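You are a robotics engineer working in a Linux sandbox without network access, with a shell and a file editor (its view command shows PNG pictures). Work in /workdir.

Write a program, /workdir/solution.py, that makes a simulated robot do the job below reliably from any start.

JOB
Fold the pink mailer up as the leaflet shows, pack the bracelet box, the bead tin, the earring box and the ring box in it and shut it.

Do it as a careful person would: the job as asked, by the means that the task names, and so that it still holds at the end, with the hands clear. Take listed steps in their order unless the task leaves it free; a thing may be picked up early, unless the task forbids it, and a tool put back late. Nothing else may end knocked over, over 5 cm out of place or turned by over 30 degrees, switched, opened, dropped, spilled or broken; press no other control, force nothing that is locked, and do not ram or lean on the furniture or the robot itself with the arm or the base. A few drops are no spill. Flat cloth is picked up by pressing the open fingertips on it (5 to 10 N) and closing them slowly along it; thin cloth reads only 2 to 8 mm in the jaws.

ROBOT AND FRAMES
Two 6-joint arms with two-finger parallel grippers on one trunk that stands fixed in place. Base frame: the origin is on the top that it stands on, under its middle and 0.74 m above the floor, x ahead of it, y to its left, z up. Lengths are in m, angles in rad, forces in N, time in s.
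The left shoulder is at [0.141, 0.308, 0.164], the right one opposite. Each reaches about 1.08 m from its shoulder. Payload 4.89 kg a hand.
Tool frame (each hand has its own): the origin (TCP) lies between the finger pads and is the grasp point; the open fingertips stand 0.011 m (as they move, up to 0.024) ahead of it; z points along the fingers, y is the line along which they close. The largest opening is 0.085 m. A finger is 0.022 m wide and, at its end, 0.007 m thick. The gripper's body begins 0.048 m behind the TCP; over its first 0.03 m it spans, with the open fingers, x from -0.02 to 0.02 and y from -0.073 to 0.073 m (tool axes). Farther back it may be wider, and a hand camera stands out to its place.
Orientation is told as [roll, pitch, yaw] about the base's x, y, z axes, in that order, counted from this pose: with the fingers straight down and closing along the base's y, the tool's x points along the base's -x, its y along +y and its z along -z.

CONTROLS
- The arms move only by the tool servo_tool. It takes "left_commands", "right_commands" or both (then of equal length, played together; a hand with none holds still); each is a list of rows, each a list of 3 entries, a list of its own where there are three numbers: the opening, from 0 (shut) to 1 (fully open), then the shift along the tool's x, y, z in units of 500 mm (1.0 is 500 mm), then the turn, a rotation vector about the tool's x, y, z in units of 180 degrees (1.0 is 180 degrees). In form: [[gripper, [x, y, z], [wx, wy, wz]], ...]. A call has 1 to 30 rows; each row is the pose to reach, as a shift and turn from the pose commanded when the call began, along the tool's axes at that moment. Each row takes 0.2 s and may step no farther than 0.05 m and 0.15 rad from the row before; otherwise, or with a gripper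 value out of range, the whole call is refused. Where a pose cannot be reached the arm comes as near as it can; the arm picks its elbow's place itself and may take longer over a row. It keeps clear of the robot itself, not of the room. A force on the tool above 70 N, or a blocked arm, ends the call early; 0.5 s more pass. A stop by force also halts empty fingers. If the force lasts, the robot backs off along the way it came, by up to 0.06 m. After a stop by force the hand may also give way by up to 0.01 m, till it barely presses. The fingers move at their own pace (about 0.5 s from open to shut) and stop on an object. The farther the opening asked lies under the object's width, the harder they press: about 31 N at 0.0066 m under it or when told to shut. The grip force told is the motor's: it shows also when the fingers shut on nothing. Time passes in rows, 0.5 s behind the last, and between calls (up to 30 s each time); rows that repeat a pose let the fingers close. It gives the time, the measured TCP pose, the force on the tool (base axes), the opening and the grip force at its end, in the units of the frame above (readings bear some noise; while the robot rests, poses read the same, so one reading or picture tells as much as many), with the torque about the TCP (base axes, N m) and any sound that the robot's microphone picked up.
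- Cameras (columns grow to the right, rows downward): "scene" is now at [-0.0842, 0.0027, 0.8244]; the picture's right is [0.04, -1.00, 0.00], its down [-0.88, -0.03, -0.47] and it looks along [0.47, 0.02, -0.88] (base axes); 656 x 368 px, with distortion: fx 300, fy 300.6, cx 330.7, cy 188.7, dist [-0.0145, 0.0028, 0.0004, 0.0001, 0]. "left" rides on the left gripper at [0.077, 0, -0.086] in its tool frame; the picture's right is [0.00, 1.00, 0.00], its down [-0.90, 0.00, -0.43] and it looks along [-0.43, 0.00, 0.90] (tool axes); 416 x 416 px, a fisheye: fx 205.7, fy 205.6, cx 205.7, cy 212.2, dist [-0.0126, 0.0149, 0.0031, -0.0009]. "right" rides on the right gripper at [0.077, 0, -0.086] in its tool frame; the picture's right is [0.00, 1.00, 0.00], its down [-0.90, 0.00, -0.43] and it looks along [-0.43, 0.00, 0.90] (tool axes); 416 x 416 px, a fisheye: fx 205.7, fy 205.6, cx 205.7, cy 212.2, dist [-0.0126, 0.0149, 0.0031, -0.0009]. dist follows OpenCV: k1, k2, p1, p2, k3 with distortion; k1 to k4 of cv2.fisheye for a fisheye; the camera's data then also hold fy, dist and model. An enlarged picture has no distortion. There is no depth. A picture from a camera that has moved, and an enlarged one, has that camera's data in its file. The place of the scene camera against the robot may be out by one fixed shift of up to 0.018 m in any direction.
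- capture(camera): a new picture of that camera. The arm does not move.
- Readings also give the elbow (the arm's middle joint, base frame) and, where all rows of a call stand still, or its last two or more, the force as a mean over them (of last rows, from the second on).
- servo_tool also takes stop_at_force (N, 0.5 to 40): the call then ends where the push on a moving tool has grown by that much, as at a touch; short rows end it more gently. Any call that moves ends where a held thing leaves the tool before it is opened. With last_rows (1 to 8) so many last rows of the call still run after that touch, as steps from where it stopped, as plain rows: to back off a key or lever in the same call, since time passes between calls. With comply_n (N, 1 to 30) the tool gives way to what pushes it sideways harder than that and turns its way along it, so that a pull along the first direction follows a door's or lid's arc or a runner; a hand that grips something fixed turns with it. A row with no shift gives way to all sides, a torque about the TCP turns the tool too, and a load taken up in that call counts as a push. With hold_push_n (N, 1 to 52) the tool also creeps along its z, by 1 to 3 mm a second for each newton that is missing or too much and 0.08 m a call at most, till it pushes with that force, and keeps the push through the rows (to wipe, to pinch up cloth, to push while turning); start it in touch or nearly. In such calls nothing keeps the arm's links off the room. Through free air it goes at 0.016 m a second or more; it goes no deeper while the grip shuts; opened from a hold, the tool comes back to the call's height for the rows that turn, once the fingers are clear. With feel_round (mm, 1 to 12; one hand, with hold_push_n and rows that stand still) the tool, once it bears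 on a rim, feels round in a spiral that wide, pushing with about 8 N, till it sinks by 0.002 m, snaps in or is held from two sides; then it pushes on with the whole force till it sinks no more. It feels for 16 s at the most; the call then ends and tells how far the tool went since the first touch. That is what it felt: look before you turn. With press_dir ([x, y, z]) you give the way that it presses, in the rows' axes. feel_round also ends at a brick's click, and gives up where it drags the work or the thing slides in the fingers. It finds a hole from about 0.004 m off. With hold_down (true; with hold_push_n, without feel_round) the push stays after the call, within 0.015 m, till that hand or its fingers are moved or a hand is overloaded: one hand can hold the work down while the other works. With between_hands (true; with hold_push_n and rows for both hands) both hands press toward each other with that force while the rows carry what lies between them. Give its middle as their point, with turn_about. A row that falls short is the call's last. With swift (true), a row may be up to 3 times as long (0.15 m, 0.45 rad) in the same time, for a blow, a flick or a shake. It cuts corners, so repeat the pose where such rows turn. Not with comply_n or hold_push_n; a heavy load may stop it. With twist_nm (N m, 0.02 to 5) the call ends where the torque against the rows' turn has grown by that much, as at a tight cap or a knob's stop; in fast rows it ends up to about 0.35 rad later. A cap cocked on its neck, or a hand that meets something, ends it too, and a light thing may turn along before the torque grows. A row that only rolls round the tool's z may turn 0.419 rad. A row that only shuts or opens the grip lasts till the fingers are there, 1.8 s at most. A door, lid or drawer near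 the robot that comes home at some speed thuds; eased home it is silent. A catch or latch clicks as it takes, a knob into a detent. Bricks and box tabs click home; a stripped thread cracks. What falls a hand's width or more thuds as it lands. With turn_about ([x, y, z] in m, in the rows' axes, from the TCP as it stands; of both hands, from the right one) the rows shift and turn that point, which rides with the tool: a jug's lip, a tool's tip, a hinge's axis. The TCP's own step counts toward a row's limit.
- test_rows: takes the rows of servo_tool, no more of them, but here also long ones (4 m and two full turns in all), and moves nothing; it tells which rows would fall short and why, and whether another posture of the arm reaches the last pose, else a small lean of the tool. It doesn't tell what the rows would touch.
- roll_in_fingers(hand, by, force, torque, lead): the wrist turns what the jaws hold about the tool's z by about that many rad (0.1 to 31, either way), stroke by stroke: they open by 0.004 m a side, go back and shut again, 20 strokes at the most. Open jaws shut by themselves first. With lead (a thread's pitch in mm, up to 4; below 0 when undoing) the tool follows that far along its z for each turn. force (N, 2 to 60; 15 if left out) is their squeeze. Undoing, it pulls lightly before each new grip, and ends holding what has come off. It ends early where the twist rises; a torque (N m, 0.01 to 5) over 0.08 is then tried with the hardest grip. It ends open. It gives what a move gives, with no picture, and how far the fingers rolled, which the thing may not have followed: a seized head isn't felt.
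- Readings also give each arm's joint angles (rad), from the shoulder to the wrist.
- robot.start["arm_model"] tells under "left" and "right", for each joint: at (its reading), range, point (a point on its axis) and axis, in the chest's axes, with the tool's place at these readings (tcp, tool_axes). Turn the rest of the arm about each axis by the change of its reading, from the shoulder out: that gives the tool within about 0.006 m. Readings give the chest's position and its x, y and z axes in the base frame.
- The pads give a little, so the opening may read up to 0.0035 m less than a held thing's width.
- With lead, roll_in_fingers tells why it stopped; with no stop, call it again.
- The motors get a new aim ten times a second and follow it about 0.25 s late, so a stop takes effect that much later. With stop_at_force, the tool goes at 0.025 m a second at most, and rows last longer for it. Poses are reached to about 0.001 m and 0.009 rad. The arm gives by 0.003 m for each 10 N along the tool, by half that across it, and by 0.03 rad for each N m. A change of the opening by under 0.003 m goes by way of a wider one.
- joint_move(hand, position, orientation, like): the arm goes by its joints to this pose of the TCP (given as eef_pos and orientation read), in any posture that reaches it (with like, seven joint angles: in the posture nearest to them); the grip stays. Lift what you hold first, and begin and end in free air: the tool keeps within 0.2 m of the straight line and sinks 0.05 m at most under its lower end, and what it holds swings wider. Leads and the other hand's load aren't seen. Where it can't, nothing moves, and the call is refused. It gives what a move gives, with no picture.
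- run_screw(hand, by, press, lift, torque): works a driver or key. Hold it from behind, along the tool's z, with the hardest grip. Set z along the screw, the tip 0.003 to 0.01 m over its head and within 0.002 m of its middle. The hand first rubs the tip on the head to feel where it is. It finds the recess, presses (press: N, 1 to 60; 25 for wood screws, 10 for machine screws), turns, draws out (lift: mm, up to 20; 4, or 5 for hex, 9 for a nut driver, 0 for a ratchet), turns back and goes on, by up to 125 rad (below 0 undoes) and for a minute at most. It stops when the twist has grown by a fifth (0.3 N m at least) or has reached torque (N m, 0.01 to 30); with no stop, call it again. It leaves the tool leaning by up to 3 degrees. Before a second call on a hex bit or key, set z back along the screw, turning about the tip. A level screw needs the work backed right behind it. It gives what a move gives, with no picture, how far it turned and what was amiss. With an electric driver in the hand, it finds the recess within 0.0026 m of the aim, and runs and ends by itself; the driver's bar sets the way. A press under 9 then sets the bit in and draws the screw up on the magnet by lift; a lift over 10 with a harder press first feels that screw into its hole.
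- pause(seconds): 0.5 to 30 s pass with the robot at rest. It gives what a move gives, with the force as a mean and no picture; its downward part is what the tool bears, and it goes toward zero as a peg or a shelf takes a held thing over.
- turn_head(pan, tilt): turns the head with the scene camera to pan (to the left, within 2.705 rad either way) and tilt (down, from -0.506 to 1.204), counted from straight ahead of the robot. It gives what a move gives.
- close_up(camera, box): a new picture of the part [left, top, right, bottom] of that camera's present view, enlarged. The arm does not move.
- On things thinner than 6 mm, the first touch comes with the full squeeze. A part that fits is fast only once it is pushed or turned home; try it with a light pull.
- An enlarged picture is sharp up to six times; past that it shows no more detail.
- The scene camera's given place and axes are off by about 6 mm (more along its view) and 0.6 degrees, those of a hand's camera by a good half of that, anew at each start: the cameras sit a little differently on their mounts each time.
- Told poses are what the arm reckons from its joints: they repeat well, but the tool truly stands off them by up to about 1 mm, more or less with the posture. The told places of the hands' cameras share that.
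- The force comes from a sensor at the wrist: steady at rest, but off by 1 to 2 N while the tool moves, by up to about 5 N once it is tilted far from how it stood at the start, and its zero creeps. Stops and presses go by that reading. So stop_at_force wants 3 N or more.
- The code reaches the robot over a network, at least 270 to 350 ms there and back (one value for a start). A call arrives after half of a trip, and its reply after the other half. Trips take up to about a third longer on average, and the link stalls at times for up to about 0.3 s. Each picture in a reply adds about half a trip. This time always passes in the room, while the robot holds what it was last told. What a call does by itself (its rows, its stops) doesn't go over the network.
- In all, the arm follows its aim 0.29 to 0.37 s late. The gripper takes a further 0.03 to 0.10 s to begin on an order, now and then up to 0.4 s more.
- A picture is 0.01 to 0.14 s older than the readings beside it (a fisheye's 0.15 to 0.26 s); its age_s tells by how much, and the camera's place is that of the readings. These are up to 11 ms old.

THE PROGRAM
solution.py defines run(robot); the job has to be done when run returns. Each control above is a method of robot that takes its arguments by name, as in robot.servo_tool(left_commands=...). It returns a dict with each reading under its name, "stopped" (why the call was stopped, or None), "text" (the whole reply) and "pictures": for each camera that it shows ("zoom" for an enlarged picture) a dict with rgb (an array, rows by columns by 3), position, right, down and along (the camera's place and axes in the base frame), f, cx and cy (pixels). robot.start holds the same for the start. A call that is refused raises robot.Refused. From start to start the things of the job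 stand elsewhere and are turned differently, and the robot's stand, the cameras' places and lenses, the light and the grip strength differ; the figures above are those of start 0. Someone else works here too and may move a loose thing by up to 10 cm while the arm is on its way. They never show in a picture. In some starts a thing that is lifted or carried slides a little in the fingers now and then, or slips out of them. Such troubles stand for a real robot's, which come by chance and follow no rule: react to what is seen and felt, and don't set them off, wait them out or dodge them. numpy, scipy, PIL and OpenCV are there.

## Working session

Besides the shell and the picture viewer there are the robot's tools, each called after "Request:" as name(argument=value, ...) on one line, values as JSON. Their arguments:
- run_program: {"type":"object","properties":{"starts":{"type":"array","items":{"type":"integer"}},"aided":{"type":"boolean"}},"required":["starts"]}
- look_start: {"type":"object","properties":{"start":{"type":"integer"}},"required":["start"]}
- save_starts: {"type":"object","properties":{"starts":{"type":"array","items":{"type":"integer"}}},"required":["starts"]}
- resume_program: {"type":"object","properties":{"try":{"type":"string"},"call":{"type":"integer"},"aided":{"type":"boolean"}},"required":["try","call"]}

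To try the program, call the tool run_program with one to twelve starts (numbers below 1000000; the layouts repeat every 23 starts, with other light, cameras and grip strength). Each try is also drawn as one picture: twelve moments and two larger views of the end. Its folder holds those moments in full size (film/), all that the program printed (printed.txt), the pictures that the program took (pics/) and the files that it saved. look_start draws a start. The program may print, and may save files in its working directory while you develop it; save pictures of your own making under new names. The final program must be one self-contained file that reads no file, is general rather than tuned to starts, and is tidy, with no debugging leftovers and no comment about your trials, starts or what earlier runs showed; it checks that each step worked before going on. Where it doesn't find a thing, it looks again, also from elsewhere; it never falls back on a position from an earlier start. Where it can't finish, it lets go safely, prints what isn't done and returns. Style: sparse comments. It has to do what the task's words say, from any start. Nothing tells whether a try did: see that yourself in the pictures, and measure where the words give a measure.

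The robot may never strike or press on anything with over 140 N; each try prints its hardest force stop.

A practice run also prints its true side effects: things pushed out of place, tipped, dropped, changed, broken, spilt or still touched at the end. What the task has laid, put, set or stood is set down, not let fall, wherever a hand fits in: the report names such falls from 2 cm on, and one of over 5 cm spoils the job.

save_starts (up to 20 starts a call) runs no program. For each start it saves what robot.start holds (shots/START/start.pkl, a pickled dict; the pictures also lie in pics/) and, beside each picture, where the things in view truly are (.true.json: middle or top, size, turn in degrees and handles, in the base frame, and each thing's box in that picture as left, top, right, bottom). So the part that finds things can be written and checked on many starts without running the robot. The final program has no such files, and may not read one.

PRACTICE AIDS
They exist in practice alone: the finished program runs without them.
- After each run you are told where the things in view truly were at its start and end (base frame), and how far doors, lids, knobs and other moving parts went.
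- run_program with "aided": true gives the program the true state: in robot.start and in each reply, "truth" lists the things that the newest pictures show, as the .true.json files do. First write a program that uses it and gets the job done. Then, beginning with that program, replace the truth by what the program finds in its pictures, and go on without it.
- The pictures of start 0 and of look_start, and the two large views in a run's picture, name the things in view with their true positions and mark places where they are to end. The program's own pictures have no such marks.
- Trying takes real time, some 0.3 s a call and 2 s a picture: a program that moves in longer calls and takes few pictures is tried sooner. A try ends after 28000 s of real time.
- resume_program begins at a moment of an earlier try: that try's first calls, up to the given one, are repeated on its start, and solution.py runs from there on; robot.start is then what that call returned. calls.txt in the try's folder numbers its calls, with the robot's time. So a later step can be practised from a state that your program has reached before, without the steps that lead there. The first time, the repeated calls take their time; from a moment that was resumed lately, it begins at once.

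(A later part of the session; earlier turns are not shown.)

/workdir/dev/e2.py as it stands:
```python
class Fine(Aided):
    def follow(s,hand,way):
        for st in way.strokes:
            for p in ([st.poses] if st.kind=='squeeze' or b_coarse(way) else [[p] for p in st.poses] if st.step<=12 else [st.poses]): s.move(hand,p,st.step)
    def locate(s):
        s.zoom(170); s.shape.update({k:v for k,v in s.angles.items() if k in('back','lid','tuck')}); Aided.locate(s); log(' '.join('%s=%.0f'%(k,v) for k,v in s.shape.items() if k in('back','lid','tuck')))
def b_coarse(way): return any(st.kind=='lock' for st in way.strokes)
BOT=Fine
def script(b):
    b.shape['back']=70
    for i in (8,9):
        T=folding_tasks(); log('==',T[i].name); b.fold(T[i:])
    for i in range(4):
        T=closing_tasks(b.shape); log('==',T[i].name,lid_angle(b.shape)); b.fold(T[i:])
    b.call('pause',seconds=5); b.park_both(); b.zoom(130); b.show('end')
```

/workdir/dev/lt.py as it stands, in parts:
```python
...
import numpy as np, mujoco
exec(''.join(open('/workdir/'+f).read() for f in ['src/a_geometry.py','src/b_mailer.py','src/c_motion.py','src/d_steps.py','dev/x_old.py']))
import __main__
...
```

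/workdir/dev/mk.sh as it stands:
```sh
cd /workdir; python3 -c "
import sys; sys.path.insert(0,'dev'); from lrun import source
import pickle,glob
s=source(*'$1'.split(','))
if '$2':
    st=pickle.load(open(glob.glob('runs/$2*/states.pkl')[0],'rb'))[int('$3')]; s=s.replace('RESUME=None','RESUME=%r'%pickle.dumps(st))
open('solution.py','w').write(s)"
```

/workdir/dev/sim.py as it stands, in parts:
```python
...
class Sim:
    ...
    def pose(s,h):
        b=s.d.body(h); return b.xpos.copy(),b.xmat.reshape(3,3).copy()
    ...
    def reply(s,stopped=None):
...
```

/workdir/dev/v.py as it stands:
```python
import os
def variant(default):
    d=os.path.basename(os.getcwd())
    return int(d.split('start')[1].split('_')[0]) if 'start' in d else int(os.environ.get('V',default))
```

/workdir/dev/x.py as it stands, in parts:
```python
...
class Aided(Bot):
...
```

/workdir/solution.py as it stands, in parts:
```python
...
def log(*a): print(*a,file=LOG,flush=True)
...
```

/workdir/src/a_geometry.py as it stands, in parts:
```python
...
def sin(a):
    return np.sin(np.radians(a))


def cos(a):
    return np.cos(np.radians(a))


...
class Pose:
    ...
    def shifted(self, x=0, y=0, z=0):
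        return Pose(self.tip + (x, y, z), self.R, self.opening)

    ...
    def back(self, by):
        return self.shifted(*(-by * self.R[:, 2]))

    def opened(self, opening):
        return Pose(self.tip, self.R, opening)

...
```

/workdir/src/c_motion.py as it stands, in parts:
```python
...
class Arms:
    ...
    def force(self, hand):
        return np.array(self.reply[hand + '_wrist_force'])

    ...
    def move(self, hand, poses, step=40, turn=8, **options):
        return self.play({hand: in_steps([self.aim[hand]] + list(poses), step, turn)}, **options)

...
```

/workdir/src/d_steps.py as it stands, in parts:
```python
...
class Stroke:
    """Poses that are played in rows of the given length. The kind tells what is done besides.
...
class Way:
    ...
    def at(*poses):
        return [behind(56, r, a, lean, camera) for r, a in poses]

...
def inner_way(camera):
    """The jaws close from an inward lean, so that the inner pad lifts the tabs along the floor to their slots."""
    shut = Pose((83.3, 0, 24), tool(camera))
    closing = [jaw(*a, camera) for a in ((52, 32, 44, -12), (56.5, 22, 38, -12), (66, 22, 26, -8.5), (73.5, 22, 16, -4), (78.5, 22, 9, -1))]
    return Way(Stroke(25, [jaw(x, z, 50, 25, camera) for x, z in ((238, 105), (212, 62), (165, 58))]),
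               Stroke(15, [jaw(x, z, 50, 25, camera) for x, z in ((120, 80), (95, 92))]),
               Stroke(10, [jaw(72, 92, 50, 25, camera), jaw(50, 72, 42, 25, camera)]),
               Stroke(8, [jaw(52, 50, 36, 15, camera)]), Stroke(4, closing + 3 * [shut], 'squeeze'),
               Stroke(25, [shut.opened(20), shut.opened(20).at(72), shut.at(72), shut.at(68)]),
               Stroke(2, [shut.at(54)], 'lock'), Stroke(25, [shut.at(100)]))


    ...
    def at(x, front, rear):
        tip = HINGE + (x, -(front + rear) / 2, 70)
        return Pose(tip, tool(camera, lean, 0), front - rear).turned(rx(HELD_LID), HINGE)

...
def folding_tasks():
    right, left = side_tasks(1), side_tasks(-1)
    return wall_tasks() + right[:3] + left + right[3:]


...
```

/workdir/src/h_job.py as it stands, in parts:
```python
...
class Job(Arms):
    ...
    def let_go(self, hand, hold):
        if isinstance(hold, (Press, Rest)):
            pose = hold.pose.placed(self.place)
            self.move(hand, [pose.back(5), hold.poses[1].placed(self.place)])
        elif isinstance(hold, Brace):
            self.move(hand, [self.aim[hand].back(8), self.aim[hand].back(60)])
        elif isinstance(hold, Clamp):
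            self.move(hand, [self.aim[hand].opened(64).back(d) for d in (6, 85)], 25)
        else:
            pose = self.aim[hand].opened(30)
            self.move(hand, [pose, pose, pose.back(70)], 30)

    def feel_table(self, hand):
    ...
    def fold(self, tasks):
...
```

View /workdir/runs/031_start12/film.png

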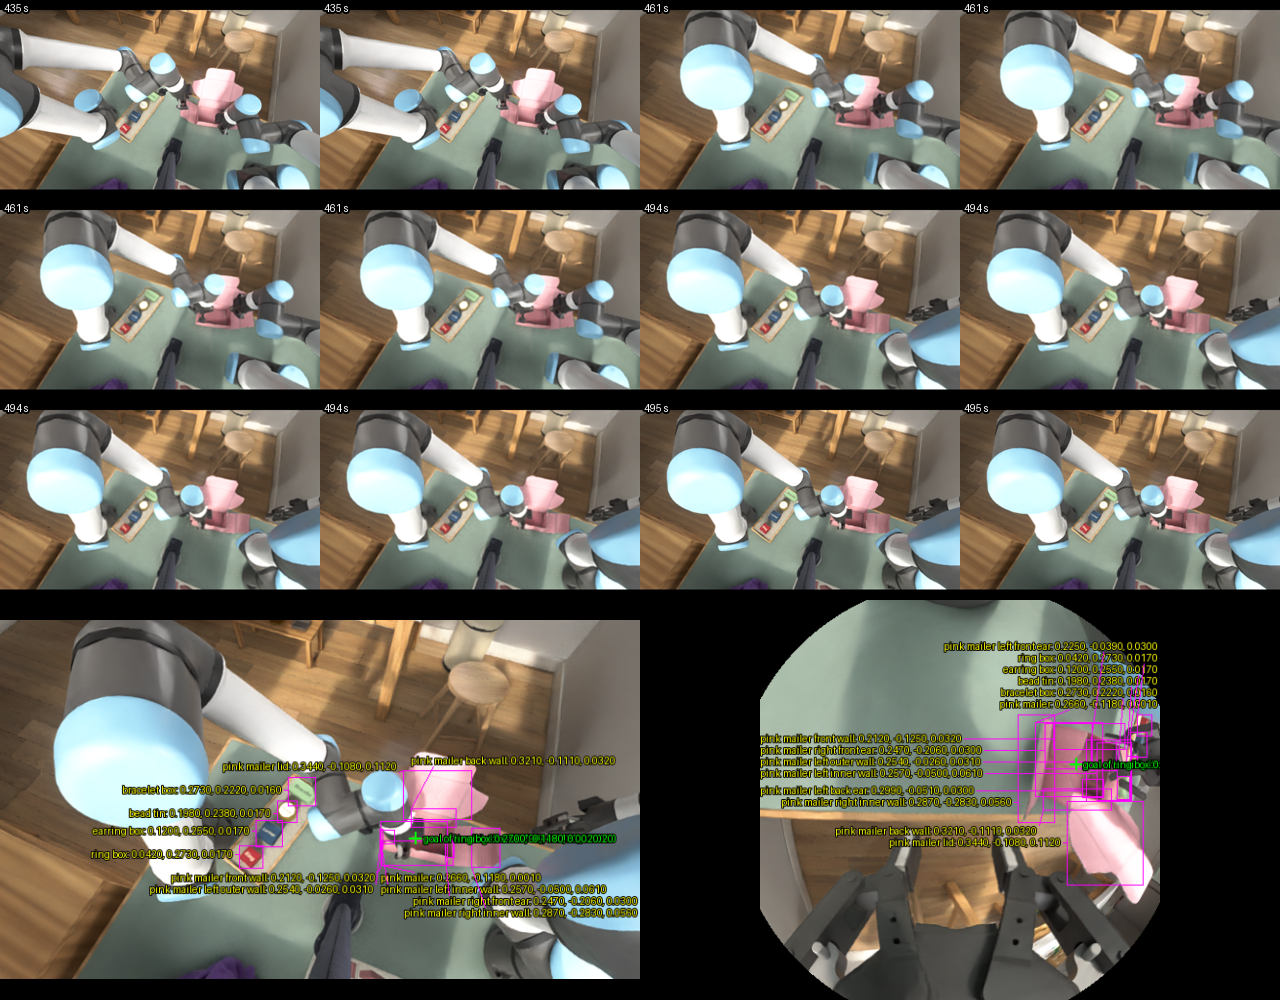

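```bash
cd /workdir; python3 - <<'E'
import re
p='src/d_steps.py'; s=open(p).read()
s=s.replace("""               Stroke(25, [shut.opened(20), shut.opened(20).at(72), shut.at(72), shut.at(68)]),
""","""               Stroke(25, 2 * [shut.opened(22)]), Stroke(25, [shut.opened(22).at(72)]), Stroke(25, [shut.at(72), shut.at(72), shut.at(68)]),
""")
open(p,'w').write(s)
p='src/h_job.py'; s=open(p).read()
s=s.replace("""            self.move(hand, [self.aim[hand].opened(64).back(d) for d in (6, 85)], 25)
""","""            self.move(hand, 2 * [self.aim[hand].opened(64)], 25)
            self.move(hand, [self.aim[hand].back(85)], 25)
""")
s=s.replace("""            pose = self.aim[hand].opened(30)
            self.move(hand, [pose, pose, pose.back(70)], 30)
""","""            self.move(hand, 2 * [self.aim[hand].opened(30)], 30)
            self.move(hand, [self.aim[hand].back(70)], 30)
""")
open(p,'w').write(s)
E
dev/mk.sh v.py,e2.py 026_start12 135
```

```text
(no output)
```

Request:
resume_program(try="026_start12", call=135, aided=true)

```text
start 12: the program ran to its end; ended at 657 s after 108 calls; force stops 0; side effects: none; picture: runs/032_start12/film.png
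truly, at the start (base frame, m): pink mailer middle [0.247, -0.132, 0.001], turned 93.0 degrees; bracelet box middle [0.273, 0.222, 0.016], turned -104.0 degrees; pink mailer inside top [0.243, -0.133, 0.002], turned 93.0 degrees; bead tin middle [0.198, 0.238, 0.017], turned -107.0 degrees; earring box middle [0.12, 0.255, 0.017], turned -98.0 degrees; ring box middle [0.042, 0.273, 0.017], turned -106.0 degrees; pink mailer right front ear middle [0.327, -0.02, 0.001], turned to -0.0 degrees (shut 90.0, open 0.0); pink mailer front wall middle [0.334, -0.128, 0.001], turned to 0.0 degrees (shut 90.0, open 0.0); pink mailer right outer wall middle [0.242, -0.016, 0.001], turned to -0.0 degrees (shut 90.0, open 0.0); pink mailer right wall top middle [0.24, 0.018, 0.001], turned to 0.0 degrees (shut 90.0, open 0.0); pink mailer left front ear middle [0.338, -0.236, 0.001], turned to -0.0 degrees (shut 90.0, open 0.0); pink mailer right inner wall middle [0.239, 0.051, 0.001], turned to 0.0 degrees (shut 90.0, open 0.0); pink mailer left outer wall middle [0.253, -0.249, 0.001], turned to -0.0 degrees (shut 90.0, open 0.0); pink mailer right back ear middle [0.157, -0.028, 0.001], turned to 0.0 degrees (shut 90.0, open 0.0); pink mailer back wall middle [0.16, -0.137, 0.001], turned to -0.0 degrees (shut 90.0, open 0.0); pink mailer left wall top middle [0.255, -0.283, 0.001], turned to 0.0 degrees (shut 90.0, open 0.0)
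truly, at the end (base frame, m): pink mailer middle [0.119, -0.087, 0.001], turned -169.0 degrees; bracelet box middle [0.273, 0.222, 0.016], turned -104.0 degrees; pink mailer inside top [0.119, -0.091, 0.002], turned -169.0 degrees; bead tin middle [0.198, 0.238, 0.017], turned -107.0 degrees; earring box middle [0.12, 0.255, 0.017], turned -98.0 degrees; ring box middle [0.042, 0.273, 0.017], turned -106.0 degrees; pink mailer tuck flap middle [0.124, -0.114, 0.19], turned to 47.1 degrees (shut 90.0, open 0.0); pink mailer left lid wing middle [0.205, -0.1, 0.118], turned to 78.7 degrees (shut 90.0, open 0.0); pink mailer lid middle [0.129, -0.138, 0.118], turned to 2.4 degrees (shut 90.0, open 0.0); order tray middle [0.154, 0.248, 0.006], turned -102.0 degrees
truly, parts that move: pink mailer right front ear turns from 90 (shut) to 0 (open) degrees: -0 at the start, -0 to 90 on the way, 89.5 at the end; pink mailer front wall turns from 90 (shut) to 0 (open) degrees: 0 at the start, 0 to 90.1 on the way, 88.3 at the end; pink mailer right outer wall turns from 90 (shut) to 0 (open) degrees: -0 at the start, -0 to 90.4 on the way, 89.7 at the end; pink mailer right wall top turns from 90 (shut) to 0 (open) degrees: 0 at the start, 0 to 101.5 on the way, 73.3 at the end; pink mailer left front ear turns from 90 (shut) to 0 (open) degrees: -0 at the start, -0 to 93.1 on the way, 87.6 at the end; pink mailer right inner wall turns from 90 (shut) to 0 (open) degrees: 0 at the start, 0 to 105.3 on the way, 104.3 at the end; pink mailer left outer wall turns from 90 (shut) to 0 (open) degrees: -0 at the start, -0 to 90.4 on the way, 44.8 at the end; pink mailer right back ear turns from 90 (shut) to 0 (open) degrees: 0 at the start, 0 to 90.6 on the way, 89.5 at the end
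```

```bash
cd /workdir; cut -c1-210 runs/032_start12/log.txt | grep -v -E " travel |taken|times; it"
```

```text
== left inner wall
138 brace t444/7 [0 0 1 0]  | r[83.3 57.3 70. ] F[ 0.5 -0.6  0.2] w0
139 brace t448/13 [-1 0 1 0] bw=91 | r[83.3 34.  59.4] F[ 0.5 -2.4  5.8] w0
140 follow t450/17 [0 0 1 0] low=49 | l[-188.7   -0.1   47.2] F[ 0.4  0.4 -0.6] w51
141 follow t452/23 [0 1 1 0] liw=3 low=87 lwt=4 | l[-118.7   -0.4   81.1] F[ 0.5 -0.  -1.8] w51
142 follow t454/29 [1 1 1 1] lbe=90 lfe=90 liw=11 low=90 lwt=66 | l[-70.   -0.2  62.7] F[-0.3  0.1 -0.5] w42
143 follow t456/33 [1 1 1 1] liw=20 lwt=95 rbe=89 | l[-70.9  -0.1  44.5] F[1.1 1.  0.8] w36
144 follow t460/46 [0 1 1 0] liw=107 lwt=73 | l[-83.7  -0.2  24.4] F[4.3 0.3 2.2] w6
145 follow t463/53 [0 1 1 0] liw=106 | l[-84.6  -0.4  23.6] F[ 0.6 -0.2  0. ] w22
146 follow t464/57 [0 1 1 0]  | l[-84.3  -0.1  71.7] F[-0.2 -0.3 -0.3] w22
147 follow t466/60 [0 1 1 0]  | l[-84.   -0.1  67.4] F[0.7 0.  0.1] w0
148 follow t469/66 [0 1 1 0]  | l[-83.8   0.   63.9] F[-5.7 -2.4 26. ] w0
149 follow t470/70 [0 1 1 0]  | l[-84.7  -0.3  99.3] F[ 0.1 -0.   0.1] w0
150 let_go t472/73 [0 1 1 0]  | r[ 92.6  24.7 116. ] F[ 0.1 -0.6 -0.3] w0
   place [ 285. -137.  -77.]
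back=91 lid=-30 tuck=0
== right inner wall
154 take_wall t482/94 [0 0 1 0]  | l[-46.6 -56.5  28.5] F[ 0.7  0.3 -0.6] w34
155 take_wall t485/100 [1 1 1 0] fw=90 | l[-46.  -56.4  28.2] F[ 1.4  0.3 -0.5] w2
156 follow t487/109 [0 0 1 0] row=49 | r[188.   0.  47.] F[ 0.5 -1.8 -0.3] w50
157 follow t489/117 [0 0 1 0] riw=3 row=88 rwt=3 | r[117.2   0.1  81.3] F[ 0.9 -1.4 -0.4] w50
158 follow t492/127 [0 0 1 0] rfe=90 riw=11 row=90 rwt=66 | r[69.4 -0.4 63.5] F[ 1.  -1.1  1.4] w42
159 follow t493/134 [0 0 1 0] rwt=102 | r[69.8  0.1 45.6] F[ 0.4 -1.1  0.9] w36
160 follow t498/146 [0 1 1 0] liw=84 low=88 lwt=65 riw=104 rwt=74 | r[83.2  1.1 25.3] F[-0.9  0.3  4.5] w8
161 follow t500/150 [0 0 1 0]  | r[83.6  0.3 24.4] F[-0.1  0.  -0.1] w22
162 follow t501/154 [0 0 1 0]  | r[83.5 -0.3 71.5] F[ 0.5 -0.  -0.8] w22
163 follow t503/158 [0 0 1 0]  | r[83.3  0.1 68.2] F[0.  0.1 0.2] w0
164 follow t506/165 [0 1 1 0]  | r[83.5 -0.3 64.3] F[ 0.8 -8.1 30.5] w0
165 follow t507/170 [0 1 1 0]  | r[ 83.4  -0.1 100.1] F[-0.1  0.  -0.3] w0
166 let_go t509/173 [-4 9 1 -5] liw=77 | l[-46.2 -56.4  28.7] F[ 0.8  0.2 -0.5] w30
167 let_go t510/177 [-15 6 1 -9] lfe=88 liw=60 lwt=52 | l[-72.2 -56.1  93. ] F[ 1.2  0.1 -1.2] w30
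   place [ 287. -121.  -86.]
back=91 lid=-30 tuck=0
== right wing -28.403436386128426
171 take_lid t520/197 [0 0 1 0] low=51 | l[-54.7 105.2 154.7] F[1.2 1.2 0. ] w64
172 take_lid t523/203 [1 -1 1 0]  | l[-53.6 102.4 150.7] F[0.6 2.3 1.9] w2
173 take_lid t525/209 [2 -1 1 0] l=-13 | l[-52.8  72.9 161.4] F[1.6 2.3 2.3] w2
174 follow t528/216 [2 -1 1 0]  | r[121.6  91.9 127.6] F[ 0.2 -1.9 -0.2] w12
175 follow t529/219 [1 -2 1 -1] rlw=27 | r[118.2  73.3 130.5] F[-0.2 -0.2 -0.2] w30
176 follow t531/222 [1 -2 1 -1] rlw=61 | r[106.   63.2 132.7] F[ 1.2 -1.4 -0.2] w50
177 follow t532/226 [1 -2 1 0] rlw=90 | r[ 88.3  59.2 133.8] F[ 1.2 -1.4 -0.6] w58
178 follow t534/229 [1 -2 1 0] rlw=114 | r[ 70.6  59.2 134. ] F[ 1.  -2.   0.1] w58
179 follow t535/233 [1 -2 1 0] rlw=131 | r[ 60.1  60.3 133.5] F[ 0.7 -2.7 -0.3] w48
180 follow t538/239 [2 -1 1 0] rlw=172 | r[ 59.9  67.7 132.2] F[ 1.  -3.7  0. ] w8
181 follow t540/247 [2 -1 1 0] rlw=91 | r[150.8  63.4 195.1] F[-0.  -2.1 -0.1] w60
182 let_go t542/250 [5 -12 1 3] l=-24 | l[-52.9  73.  159.7] F[ 1.2  0.8 -0.9] w64
183 let_go t544/252 [5 -12 1 3]  | l[-82.2  86.2 238.6] F[ 1.6  0.4 -1.9] w64
   place [ 275. -127.  -83.]
back=91 lid=-24 tuck=1
== left wing -21.518961566103687
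187 take_lid t549/263 [0 0 1 0]  | r[ 53.5  94.2 160.5] F[ 0.1 -0.6 -0.3] w64
188 take_lid t552/267 [-1 0 1 0]  | r[ 51.8  92.6 156.3] F[0.9 0.2 2.3] w2
189 take_lid t554/272 [-1 0 1 0] l=-12 | r[ 51.9  73.7 162.1] F[0.  0.  3.5] w2
190 follow t557/279 [-1 0 1 0]  | l[-123.1   91.   126.9] F[ 1.2  1.6 -2. ] w12
191 follow t558/282 [-0 -1 1 1] llw=26 | l[-119.2   72.9  130.3] F[ 1.9  2.9 -2.2] w30
192 follow t560/287 [-0 -1 1 1] llw=58 | l[-107.2   63.1  132.7] F[-0.1  2.9 -1.7] w50
193 follow t561/291 [-0 -1 1 1] llw=87 | l[-89.   58.3 133. ] F[ 0.4  1.8 -1.5] w58
194 follow t563/294 [-0 -1 1 0] llw=113 | l[-71.4  58.9 132.8] F[ 0.3  0.9 -1.7] w58
195 follow t564/297 [-0 -1 1 0] llw=129 lwt=54 | l[-61.1  60.1 132.4] F[-0.6  0.9 -1.9] w48
196 follow t566/304 [-1 0 1 0] llw=171 | l[-61.   66.4 131.5] F[ 1.9 -0.1 -1.8] w7
197 follow t569/313 [-1 -1 1 0] llw=91 | l[-152.3   63.1  194.4] F[ 1.8  0.9 -2.4] w59
198 let_go t571/317 [-2 -5 1 -2] l=-23 | r[ 51.9  73.  160.6] F[ 0.2 -0.5  0.2] w64
199 let_go t573/319 [-2 -5 1 -2]  | r[ 80.8  86.6 238.8] F[-0.2 -1.3 -0.8] w64
   place [ 270. -126.  -85.]
back=91 lid=-23 tuck=1
== tuck -20.715135422566302
203 hold_down t580/332 [0 0 1 0]  | l[-97.2  -8.4  67.1] F[ 0.4  0.3 -0.8] w50
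204 hold_down t581/335 [1 -0 1 0] liw=54 lwt=62 | l[-94.5  -8.5  61.4] F[-2.4 -0.1  5.1] w50
206 follow t585/343 [3 -0 1 0] liw=26 low=48 lwt=89 | r[  0.1  99.  178.2] F[-0.2  0.3 -0.1] w60
207 follow t587/348 [3 -0 1 0]  | r[  0.3  99.1 177. ] F[-0.3  0.4 -0.8] w5
208 follow t590/353 [3 -0 2 0] l=-26 tf=17 | r[ -0.4 108.1 173.7] F[-0.2 -0.2  0.1] w2
209 follow t591/356 [3 1 2 0] liw=24 lwt=91 l=-32 tf=36 | r[  0.1 116.6 167.5] F[ 0.3 -0.3  1.8] w2
210 follow t592/361 [4 1 2 0]1 l=-39 tf=56 | r[ -0.3 125.3 159.1] F[1.7 0.8 3.7] w2
211 follow t594/365 [4 1 2 0]1 liw=22 lwt=93 l=-46 tf=76 | r[ -0.1 132.1 148.9] F[2.3 2.4 5.2] w2
212 follow t595/369 [4 1 2 0]1 l=-55 tf=95 | r[  0.2 137.5 137. ] F[2.3 1.8 5. ] w2
213 follow t599/378 [5 1 2 0]1 liw=19 low=47 lwt=96 l=-30 tf=47 | r[ -0.2  92.9 230.3] F[0.6 0.6 0.5] w40
215 let_go t602/385 [5 1 1 0] liw=49 lwt=65 | l[-115.3   -8.   114.9] F[ 1.2  0.6 -1.3] w50 r[ -0.1  92.9 230.2] F[0.4 0.2 0.8] w40
    > stopped in row 3 (left hand): the held thing left the tool; the commanded pose is now the measured one
215 let_go t602/385 [5 1 1 0]  | l[-115.3   -8.   114.9] F[ 1.2  0.6 -1.3] w50 r[ -0.1  92.9 230.2] F[0.4 0.2 0.8] w40
   place [ 271. -131.  -85.]
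back=90 lid=-30 tuck=47
== lid -29.80000000000001
219 hold_down t607/398 [0 0 1 0]  | l[-95.8  -7.9  65.3] F[ 0.8  0.6 -1.3] w50
220 hold_down t609/400 [1 -0 1 0] liw=51 lwt=68 | l[-92.9  -7.6  61. ] F[-2.5 -0.3  5.4] w50
222 follow t613/409 [2 -0 1 0] liw=29 low=44 lwt=88 | r[ -0.2 158.1 113.9] F[-0.9  1.6 -0.5] w40
223 follow t615/413 [3 -0 1 0] l=-17 | r[  0.1 114.1 140.4] F[-0.1  1.4 -0.8] w40
224 follow t616/416 [3 -0 1 0] l=1 | r[  0.1  82.7 147.9] F[-0.1  1.1 -0.8] w40
226 follow t620/422 [17 -31 15 -17]9 liw=59 lwt=60 l=9 | l[-90.7  -7.   56.4] F[-0.5 -0.8  5.4] w51 r[  0.6  51.  146.8] F[ 0.3  2.1 -0.1] w40
    > stopped in row 3 (left hand): the held thing left the tool; the commanded pose is now the measured one
226 follow t620/422 [17 -31 15 -17]9  | l[-90.7  -7.   56.4] F[-0.5 -0.8  5.4] w51 r[  0.6  51.  146.8] F[ 0.3  2.1 -0.1] w40
227 follow t621/426 [15 -80 19 -40]12 lbe=90 lfe=90 liw=88 low=48 lwt=30 l=14 tf=58 | r[  1.5  19.5 137. ] F[ 5.9  4.3 15. ] w40
228 follow t623/429 [9 -97 24 -49]13 lbe=93 lfe=93 liw=64 llw=86 low=46 lwt=55 l=11 tf=48 | r[  0.1   2.9 145.1] F[0.6 1.  0. ] w40
229 follow t626/434 [-15 -132 22 -69]12 lbe=88 lfe=89 llw=85 | r[  0.2 -28.5 140.2] F[0.2 0.4 0. ] w45
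230 follow t628/438 [-17 -134 21 -70]11 liw=62 lwt=57 l=9 | r[  0.3 -18.  126.9] F[1.  0.1 1.5] w56
231 follow t629/441 [-18 -135 18 -69]10 low=45 tf=47 | r[  0.1 -11.  114.4] F[0.5 0.4 1. ] w42
232 follow t632/446 [-46 -150 7 -79]4 l=8 | r[  0.4 -19.   96.6] F[0.4 0.7 0.9] w43
233 follow t634/452 [-50 -152 2 -81]1 llw=82 l=9 tf=74 | r[  0.1 -24.6  83. ] F[2.1 0.1 5.6] w44
234 follow t636/457 [-57 -156 4 -85]2 llw=80 tf=79 | r[  0.5 -40.8  81. ] F[4.8 0.6 6.6] w83
235 follow t637/460 [-58 -155 5 -85]3 tf=47 | r[  0.6 -41.5  74.8] F[2.6 1.6 0.5] w83
236 follow t639/463 [-59 -153 5 -85]3  | r[  0.6 -42.9  66.3] F[3.5 0.4 3.4] w84
237 follow t640/467 [-58 -151 5 -85]2 liw=57 lwt=62 l=3 | r[  0.6 -43.1 139.6] F[ 0.2  0.2 -0.2] w82
238 let_go t642/469 [-57 -148 1 -84] fw=88 | l[-114.2   -7.5  110.4] F[ 1.1  0.2 -1.3] w50
   place [ 119.  -87. -169.]
back=91 lid=2 tuck=47
243 end t656/497 [0 0 1 0]  | r[-193.5  377.1  329.3] F[-0.1 -0.2 -0.6] w82
```

```bash
cd /workdir
cat > dev/e3.py <<'E'
class Fine(Aided):
    def tab(s,tag=''):
        for sd in (-1,1):
            o,t,i=[s.angles.get((k,sd),0) for k in('outer','top','inner')]
            if i>60:
                x=85.8+62*cos(o)+5*cos(o+t)+62.9*cos(o+t+i); z=0.9+62*sin(o)+5*sin(o+t)+62.9*sin(o+t+i)
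                log('      TAB',sd,tag,'o%.1f t%.1f i%.1f  x%.2f z%.2f'%(o,t,i,x,z),'w%.1f'%s.pose(s.moved[0]).opening,'gf%.1f'%s.reply[s.moved[0]+'_grasp_force'])
    def follow(s,hand,way):
        for st in way.strokes:
            s.move(hand,st.poses,st.step)
            if st.kind=='squeeze':
                s.tab('squeezed'); p=s.aim[hand]
                for d in (3,6,9,12,15):
                    t=s.move(hand,[p.shifted(z=-d)],2); s.tab(d)
                    if 'click' in t or s.force(hand)[2]>50: break
                s.move(hand,[p.shifted(z=-2).opened(22)]*2,20); s.tab('open'); s.move(hand,[p.opened(22).at(100)]); s.tab('up'); return
    def locate(s):
        s.shape.update({k:v for k,v in s.angles.items() if k in('back','lid','tuck')}); Aided.locate(s)
BOT=Fine
def script(b):
    b.shape['back']=70
    for i in (8,9):
        T=folding_tasks(); log('==',T[i].name); b.fold(T[i:])
E
dev/mk.sh v.py,e3.py 026_start12 135
```

```text
(no output)
```

Request:
resume_program(try="026_start12", call=135, aided=true)

```text
start 12: the program ran to its end; ended at 508 s after 32 calls; force stops 0; side effects: none; picture: runs/033_start12/film.png
truly, at the start (base frame, m): pink mailer middle [0.247, -0.132, 0.001], turned 93.0 degrees; bracelet box middle [0.273, 0.222, 0.016], turned -104.0 degrees; pink mailer inside top [0.243, -0.133, 0.002], turned 93.0 degrees; bead tin middle [0.198, 0.238, 0.017], turned -107.0 degrees; earring box middle [0.12, 0.255, 0.017], turned -98.0 degrees; ring box middle [0.042, 0.273, 0.017], turned -106.0 degrees; pink mailer right front ear middle [0.327, -0.02, 0.001], turned to -0.0 degrees (shut 90.0, open 0.0); pink mailer front wall middle [0.334, -0.128, 0.001], turned to 0.0 degrees (shut 90.0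, open 0.0); pink mailer right outer wall middle [0.242, -0.016, 0.001], turned to -0.0 degrees (shut 90.0, open 0.0); pink mailer right wall top middle [0.24, 0.018, 0.001], turned to 0.0 degrees (shut 90.0, open 0.0); pink mailer left front ear middle [0.338, -0.236, 0.001], turned to -0.0 degrees (shut 90.0, open 0.0); pink mailer right inner wall middle [0.239, 0.051, 0.001], turned to 0.0 degrees (shut 90.0, open 0.0); pink mailer left outer wall middle [0.253, -0.249, 0.001], turned to -0.0 degrees (shut 90.0, open 0.0); pink mailer right back ear middle [0.157, -0.028, 0.001], turned to 0.0 degrees (shut 90.0, open 0.0); pink mailer back wall middle [0.16, -0.137, 0.001], turned to -0.0 degrees (shut 90.0, open 0.0); pink mailer left wall top middle [0.255, -0.283, 0.001], turned to 0.0 degrees (shut 90.0, open 0.0)
truly, at the end (base frame, m): pink mailer middle [0.285, -0.137, 0.001], turned -77.0 degrees; bracelet box middle [0.273, 0.222, 0.016], turned -104.0 degrees; pink mailer inside top [0.289, -0.136, 0.002], turned -77.0 degrees; bead tin middle [0.198, 0.238, 0.017], turned -107.0 degrees; earring box middle [0.12, 0.255, 0.017], turned -98.0 degrees; ring box middle [0.042, 0.273, 0.017], turned -106.0 degrees; pink mailer right wall top middle [0.304, -0.219, 0.063], turned to 88.1 degrees (shut 90.0, open 0.0); pink mailer left wall top middle [0.266, -0.056, 0.063], turned to 88.3 degrees (shut 90.0, open 0.0); pink mailer right lid wing middle [0.388, -0.217, 0.112], turned to 0.1 degrees (shut 90.0, open 0.0); pink mailer left front ear middle [0.236, -0.063, 0.03], turned to 89.5 degrees (shut 90.0, open 0.0); pink mailer right inner wall middle [0.304, -0.217, 0.033], turned to 92.3 degrees (shut 90.0, open 0.0); pink mailer right outer wall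 middle [0.305, -0.221, 0.032], turned to 89.6 degrees (shut 90.0, open 0.0); pink mailer right front ear middle [0.274, -0.226, 0.03], turned to 89.5 degrees (shut 90.0, open 0.0); pink mailer right back ear middle [0.334, -0.212, 0.03], turned to 89.5 degrees (shut 90.0, open 0.0); pink mailer left inner wall middle [0.267, -0.058, 0.033], turned to 91.8 degrees (shut 90.0, open 0.0); pink mailer left outer wall middle [0.266, -0.053, 0.032], turned to 89.6 degrees (shut 90.0, open 0.0)
truly, parts that move: pink mailer right front ear turns from 90 (shut) to 0 (open) degrees: -0 at the start, -0 to 90 on the way, 89.5 at the end; pink mailer front wall turns from 90 (shut) to 0 (open) degrees: 0 at the start, 0 to 90 on the way, 89.9 at the end; pink mailer right outer wall turns from 90 (shut) to 0 (open) degrees: -0 at the start, -0 to 90.4 on the way, 89.6 at the end; pink mailer right wall top turns from 90 (shut) to 0 (open) degrees: 0 at the start, 0 to 100.5 on the way, 88.1 at the end; pink mailer left front ear turns from 90 (shut) to 0 (open) degrees: -0 at the start, -0 to 90 on the way, 89.5 at the end; pink mailer right inner wall turns from 90 (shut) to 0 (open) degrees: 0 at the start, 0 to 101.4 on the way, 92.3 at the end; pink mailer left outer wall turns from 90 (shut) to 0 (open) degrees: -0 at the start, -0 to 90.4 on the way, 89.6 at the end; pink mailer right back ear turns from 90 (shut) to 0 (open) degrees: 0 at the start, 0 to 90.6 on the way, 89.5 at the end
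```

```bash
cd /workdir; cut -c1-210 runs/033_start12/log.txt | grep -v -E " travel |taken|times; it"
```

```text
== left inner wall
138 brace t444/7 [0 0 1 0]  | r[83.3 57.3 70. ] F[ 0.5 -0.6  0.2] w0
139 brace t448/14 [-1 0 1 0] bw=91 | r[83.3 34.  59.4] F[ 0.5 -2.4  5.8] w0
140 follow t450/19 [0 0 1 0] low=49 | l[-188.7   -0.1   47.2] F[ 0.4  0.4 -0.6] w51
141 follow t452/25 [0 1 1 0] liw=3 low=87 lwt=4 | l[-118.7   -0.4   81.1] F[ 0.5 -0.  -1.8] w51
142 follow t454/30 [1 1 1 1] lbe=90 lfe=90 liw=11 low=90 lwt=66 | l[-70.   -0.2  62.7] F[-0.3  0.1 -0.5] w42
143 follow t456/35 [1 1 1 1] liw=20 lwt=95 rbe=89 | l[-70.9  -0.1  44.5] F[1.1 1.  0.8] w36
144 follow t460/45 [0 1 1 0] liw=107 lwt=73 | l[-83.7  -0.2  24.4] F[4.3 0.3 2.2] w6
      TAB -1 squeezed o89.8 t73.1 i107.2  x81.35 z1.47 w6.5 gf30.4
145 follow t462/50 [0 1 1 0]  | l[-83.7  -0.2  24.4] F[ 2.2 -0.9 10. ] w6
      TAB -1 3 o89.8 t73.1 i107.2  x81.35 z1.47 w6.5 gf31.0
146 follow t463/53 [0 1 1 0]  | l[-83.7  -0.2  24.4] F[ 0.5 -1.9 17.8] w6
      TAB -1 6 o89.8 t73.2 i107.1  x81.34 z1.46 w6.5 gf30.8
147 follow t465/56 [0 1 1 0]  | l[-83.7  -0.1  24.3] F[-1.5 -1.8 25.5] w6
      TAB -1 9 o89.9 t73.9 i106.4  x81.33 z1.40 w6.5 gf31.0
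148 follow t466/60 [0 1 1 0] liw=92 lwt=88 | l[-83.3  -0.1  23. ] F[-2.4 -3.  31. ] w6
    > heard: click, click
      TAB -1 12 o90.0 t88.2 i92.2  x81.24 z0.16 w6.5 gf30.6
149 follow t468/65 [0 1 1 0]  | l[-84.5  -0.2  21.3] F[ 0.6 -0.1  0.5] w22
      TAB -1 open o89.6 t88.4 i92.0  x81.24 z0.17 w22.5 gf0.0
150 follow t470/68 [0 1 1 0]  | l[-84.6  -0.   99.6] F[ 0.1 -0.7  0. ] w22
      TAB -1 up o89.6 t88.4 i92.0  x81.24 z0.17 w22.5 gf0.1
151 let_go t471/72 [0 1 1 0]  | r[ 92.2  24.9 116.4] F[ 0.3 -0.4 -0.2] w0
   place [ 285. -137.  -77.]
== right inner wall
154 take_wall t481/85 [0 0 1 0]  | l[-46.  -56.3  28.5] F[ 0.7  0.  -1.1] w34
155 take_wall t484/90 [1 -0 1 0] fw=90 | l[-45.7 -56.2  28.1] F[ 0.7  0.3 -0.9] w2
156 follow t486/96 [1 -0 1 0] row=49 | r[187.6  -0.4  47.7] F[ 0.6 -1.5 -0.5] w50
157 follow t488/105 [0 0 1 0] riw=3 row=87 rwt=3 | r[118.   -0.1  81.3] F[ 0.4 -1.4 -0.3] w50
158 follow t491/113 [0 0 1 0] rfe=90 riw=11 row=90 rwt=65 | r[69.5 -0.1 64. ] F[ 0.6 -1.5  0.7] w42
159 follow t493/121 [0 0 1 0] rwt=100 | r[69.7 -0.1 45.7] F[-0.4 -1.1  1.4] w36
160 follow t498/137 [0 0 1 0] riw=101 rwt=79 | r[83.6  0.9 25. ] F[0.8 1.6 2.6] w6
      TAB -1 squeezed o89.6 t88.3 i91.9  x81.02 z0.18 w6.5 gf21.7
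      TAB 1 squeezed o90.0 t79.0 i101.4  x81.33 z0.96 w6.5 gf21.7
161 follow t499/141 [0 0 1 0]  | r[83.6  0.9 24.9] F[-0.1 -0.3 11.4] w6
      TAB -1 3 o89.6 t88.3 i91.9  x81.02 z0.18 w6.5 gf21.4
      TAB 1 3 o90.0 t79.0 i101.3  x81.22 z0.95 w6.5 gf21.4
162 follow t500/144 [0 0 1 0] riw=98 rwt=82 | r[83.6  1.  24.6] F[ 0.2 -2.4 19.6] w6
      TAB -1 6 o89.6 t88.3 i91.9  x81.02 z0.18 w6.5 gf21.8
      TAB 1 6 o90.0 t82.5 i98.0  x81.39 z0.66 w6.5 gf21.8
163 follow t502/147 [0 1 1 0] riw=92 rwt=88 | r[83.7  1.2 23.2] F[ 0.2 -3.2 25.2] w6
    > heard: click, click
      TAB -1 9 o89.6 t88.3 i91.8  x80.91 z0.18 w6.5 gf22.6
      TAB 1 9 o90.0 t88.0 i92.5  x81.35 z0.18 w6.5 gf22.6
164 follow t503/151 [0 0 1 0]  | r[83.5  0.  22.2] F[ 0.1  0.1 -0.4] w22
      TAB -1 open o89.6 t88.3 i91.8  x80.91 z0.18 w21.5 gf0.1
      TAB 1 open o89.6 t88.1 i92.3  x81.24 z0.20 w21.5 gf0.1
165 follow t505/154 [0 0 1 0]  | r[83.6  0.6 99.8] F[ 0.   0.1 -0.3] w22
      TAB -1 up o89.6 t88.3 i91.8  x80.91 z0.18 w21.5 gf0.0
      TAB 1 up o89.6 t88.1 i92.3  x81.24 z0.20 w21.5 gf0.0
166 let_go t506/156 [0 0 1 0]  | l[-46.1 -56.2  28.6] F[ 0.7  0.1 -0.3] w30
167 let_go t508/158 [0 0 1 0]  | l[-72.3 -56.8  92.9] F[ 0.7  0.  -1.7] w30
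   place [ 285. -137.  -77.]
```

```bash
cd /workdir; python3 - <<'E'
p='src/d_steps.py'; s=open(p).read()
a=s.index("               Stroke(25, 2 * [shut.opened(22)])"); b=s.index("\n\n\nHINGE")
s=s[:a]+"""               Stroke(3, [shut.at(9)], 'lock'), Stroke(20, 2 * [shut.opened(22).at(20)]), Stroke(30, [shut.opened(22).at(100)]))"""+s[b:]
open(p,'w').write(s)
E
dev/mk.sh v.py,e2.py 026_start12 135
```

```text
(no output)
```

Request:
resume_program(try="026_start12", call=135, aided=true)

```text
start 12: the program ran to its end; ended at 658 s after 106 calls; force stops 0; side effects: none; picture: runs/034_start12/film.png
truly, at the start (base frame, m): pink mailer middle [0.247, -0.132, 0.001], turned 93.0 degrees; bracelet box middle [0.273, 0.222, 0.016], turned -104.0 degrees; pink mailer inside top [0.243, -0.133, 0.002], turned 93.0 degrees; bead tin middle [0.198, 0.238, 0.017], turned -107.0 degrees; earring box middle [0.12, 0.255, 0.017], turned -98.0 degrees; ring box middle [0.042, 0.273, 0.017], turned -106.0 degrees; pink mailer right front ear middle [0.327, -0.02, 0.001], turned to -0.0 degrees (shut 90.0, open 0.0); pink mailer front wall middle [0.334, -0.128, 0.001], turned to 0.0 degrees (shut 90.0, open 0.0); pink mailer right outer wall middle [0.242, -0.016, 0.001], turned to -0.0 degrees (shut 90.0, open 0.0); pink mailer right wall top middle [0.24, 0.018, 0.001], turned to 0.0 degrees (shut 90.0, open 0.0); pink mailer left front ear middle [0.338, -0.236, 0.001], turned to -0.0 degrees (shut 90.0, open 0.0); pink mailer right inner wall middle [0.239, 0.051, 0.001], turned to 0.0 degrees (shut 90.0, open 0.0); pink mailer left outer wall middle [0.253, -0.249, 0.001], turned to -0.0 degrees (shut 90.0, open 0.0); pink mailer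 right back ear middle [0.157, -0.028, 0.001], turned to 0.0 degrees (shut 90.0, open 0.0); pink mailer back wall middle [0.16, -0.137, 0.001], turned to -0.0 degrees (shut 90.0, open 0.0); pink mailer left wall top middle [0.255, -0.283, 0.001], turned to 0.0 degrees (shut 90.0, open 0.0)
truly, at the end (base frame, m): pink mailer middle [0.261, -0.149, 0.001], turned -80.0 degrees; bracelet box middle [0.273, 0.222, 0.016], turned -104.0 degrees; pink mailer inside top [0.265, -0.148, 0.002], turned -80.0 degrees; bead tin middle [0.198, 0.238, 0.017], turned -107.0 degrees; earring box middle [0.12, 0.255, 0.017], turned -98.0 degrees; ring box middle [0.042, 0.273, 0.017], turned -106.0 degrees; pink mailer right lid wing middle [0.279, -0.223, 0.096], turned to 93.6 degrees (shut 90.0, open 0.0); pink mailer right wall top middle [0.277, -0.231, 0.063], turned to 92.3 degrees (shut 90.0, open 0.0); pink mailer tuck flap middle [0.226, -0.155, 0.148], turned to 65.5 degrees (shut 90.0, open 0.0); pink mailer lid middle [0.284, -0.145, 0.108], turned to 33.6 degrees (shut 90.0, open 0.0); pink mailer right back ear middle [0.307, -0.226, 0.03], turned to 89.5 degrees (shut 90.0, open 0.0); pink mailer right outer wall middle [0.277, -0.234, 0.032], turned to 89.6 degrees (shut 90.0, open 0.0); pink mailer right inner wall middle [0.276, -0.229, 0.032], turned to 87.1 degrees (shut 90.0, open 0.0); pink mailer right front ear middle [0.246, -0.237, 0.03], turned to 89.5 degrees (shut 90.0, open 0.0); pink mailer back wall middle [0.316, -0.139, 0.032], turned to 91.2 degrees (shut 90.0, open 0.0); pink mailer front wall middle [0.206, -0.159, 0.032], turned to 89.9 degrees (shut 90.0, open 0.0)
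truly, parts that move: pink mailer right front ear turns from 90 (shut) to 0 (open) degrees: -0 at the start, -0 to 90 on the way, 89.5 at the end; pink mailer front wall turns from 90 (shut) to 0 (open) degrees: 0 at the start, 0 to 90 on the way, 89.9 at the end; pink mailer right outer wall turns from 90 (shut) to 0 (open) degrees: -0 at the start, -0 to 90.4 on the way, 89.6 at the end; pink mailer right wall top turns from 90 (shut) to 0 (open) degrees: 0 at the start, 0 to 101.4 on the way, 92.3 at the end; pink mailer left front ear turns from 90 (shut) to 0 (open) degrees: -0 at the start, -0 to 90.2 on the way, 89.5 at the end; pink mailer right inner wall turns from 90 (shut) to 0 (open) degrees: 0 at the start, 0 to 108 on the way, 87.1 at the end; pink mailer left outer wall turns from 90 (shut) to 0 (open) degrees: -0 at the start, -0 to 90.4 on the way, 89.6 at the end; pink mailer right back ear turns from 90 (shut) to 0 (open) degrees: 0 at the start, 0 to 90 on the way, 89.5 at the end
```

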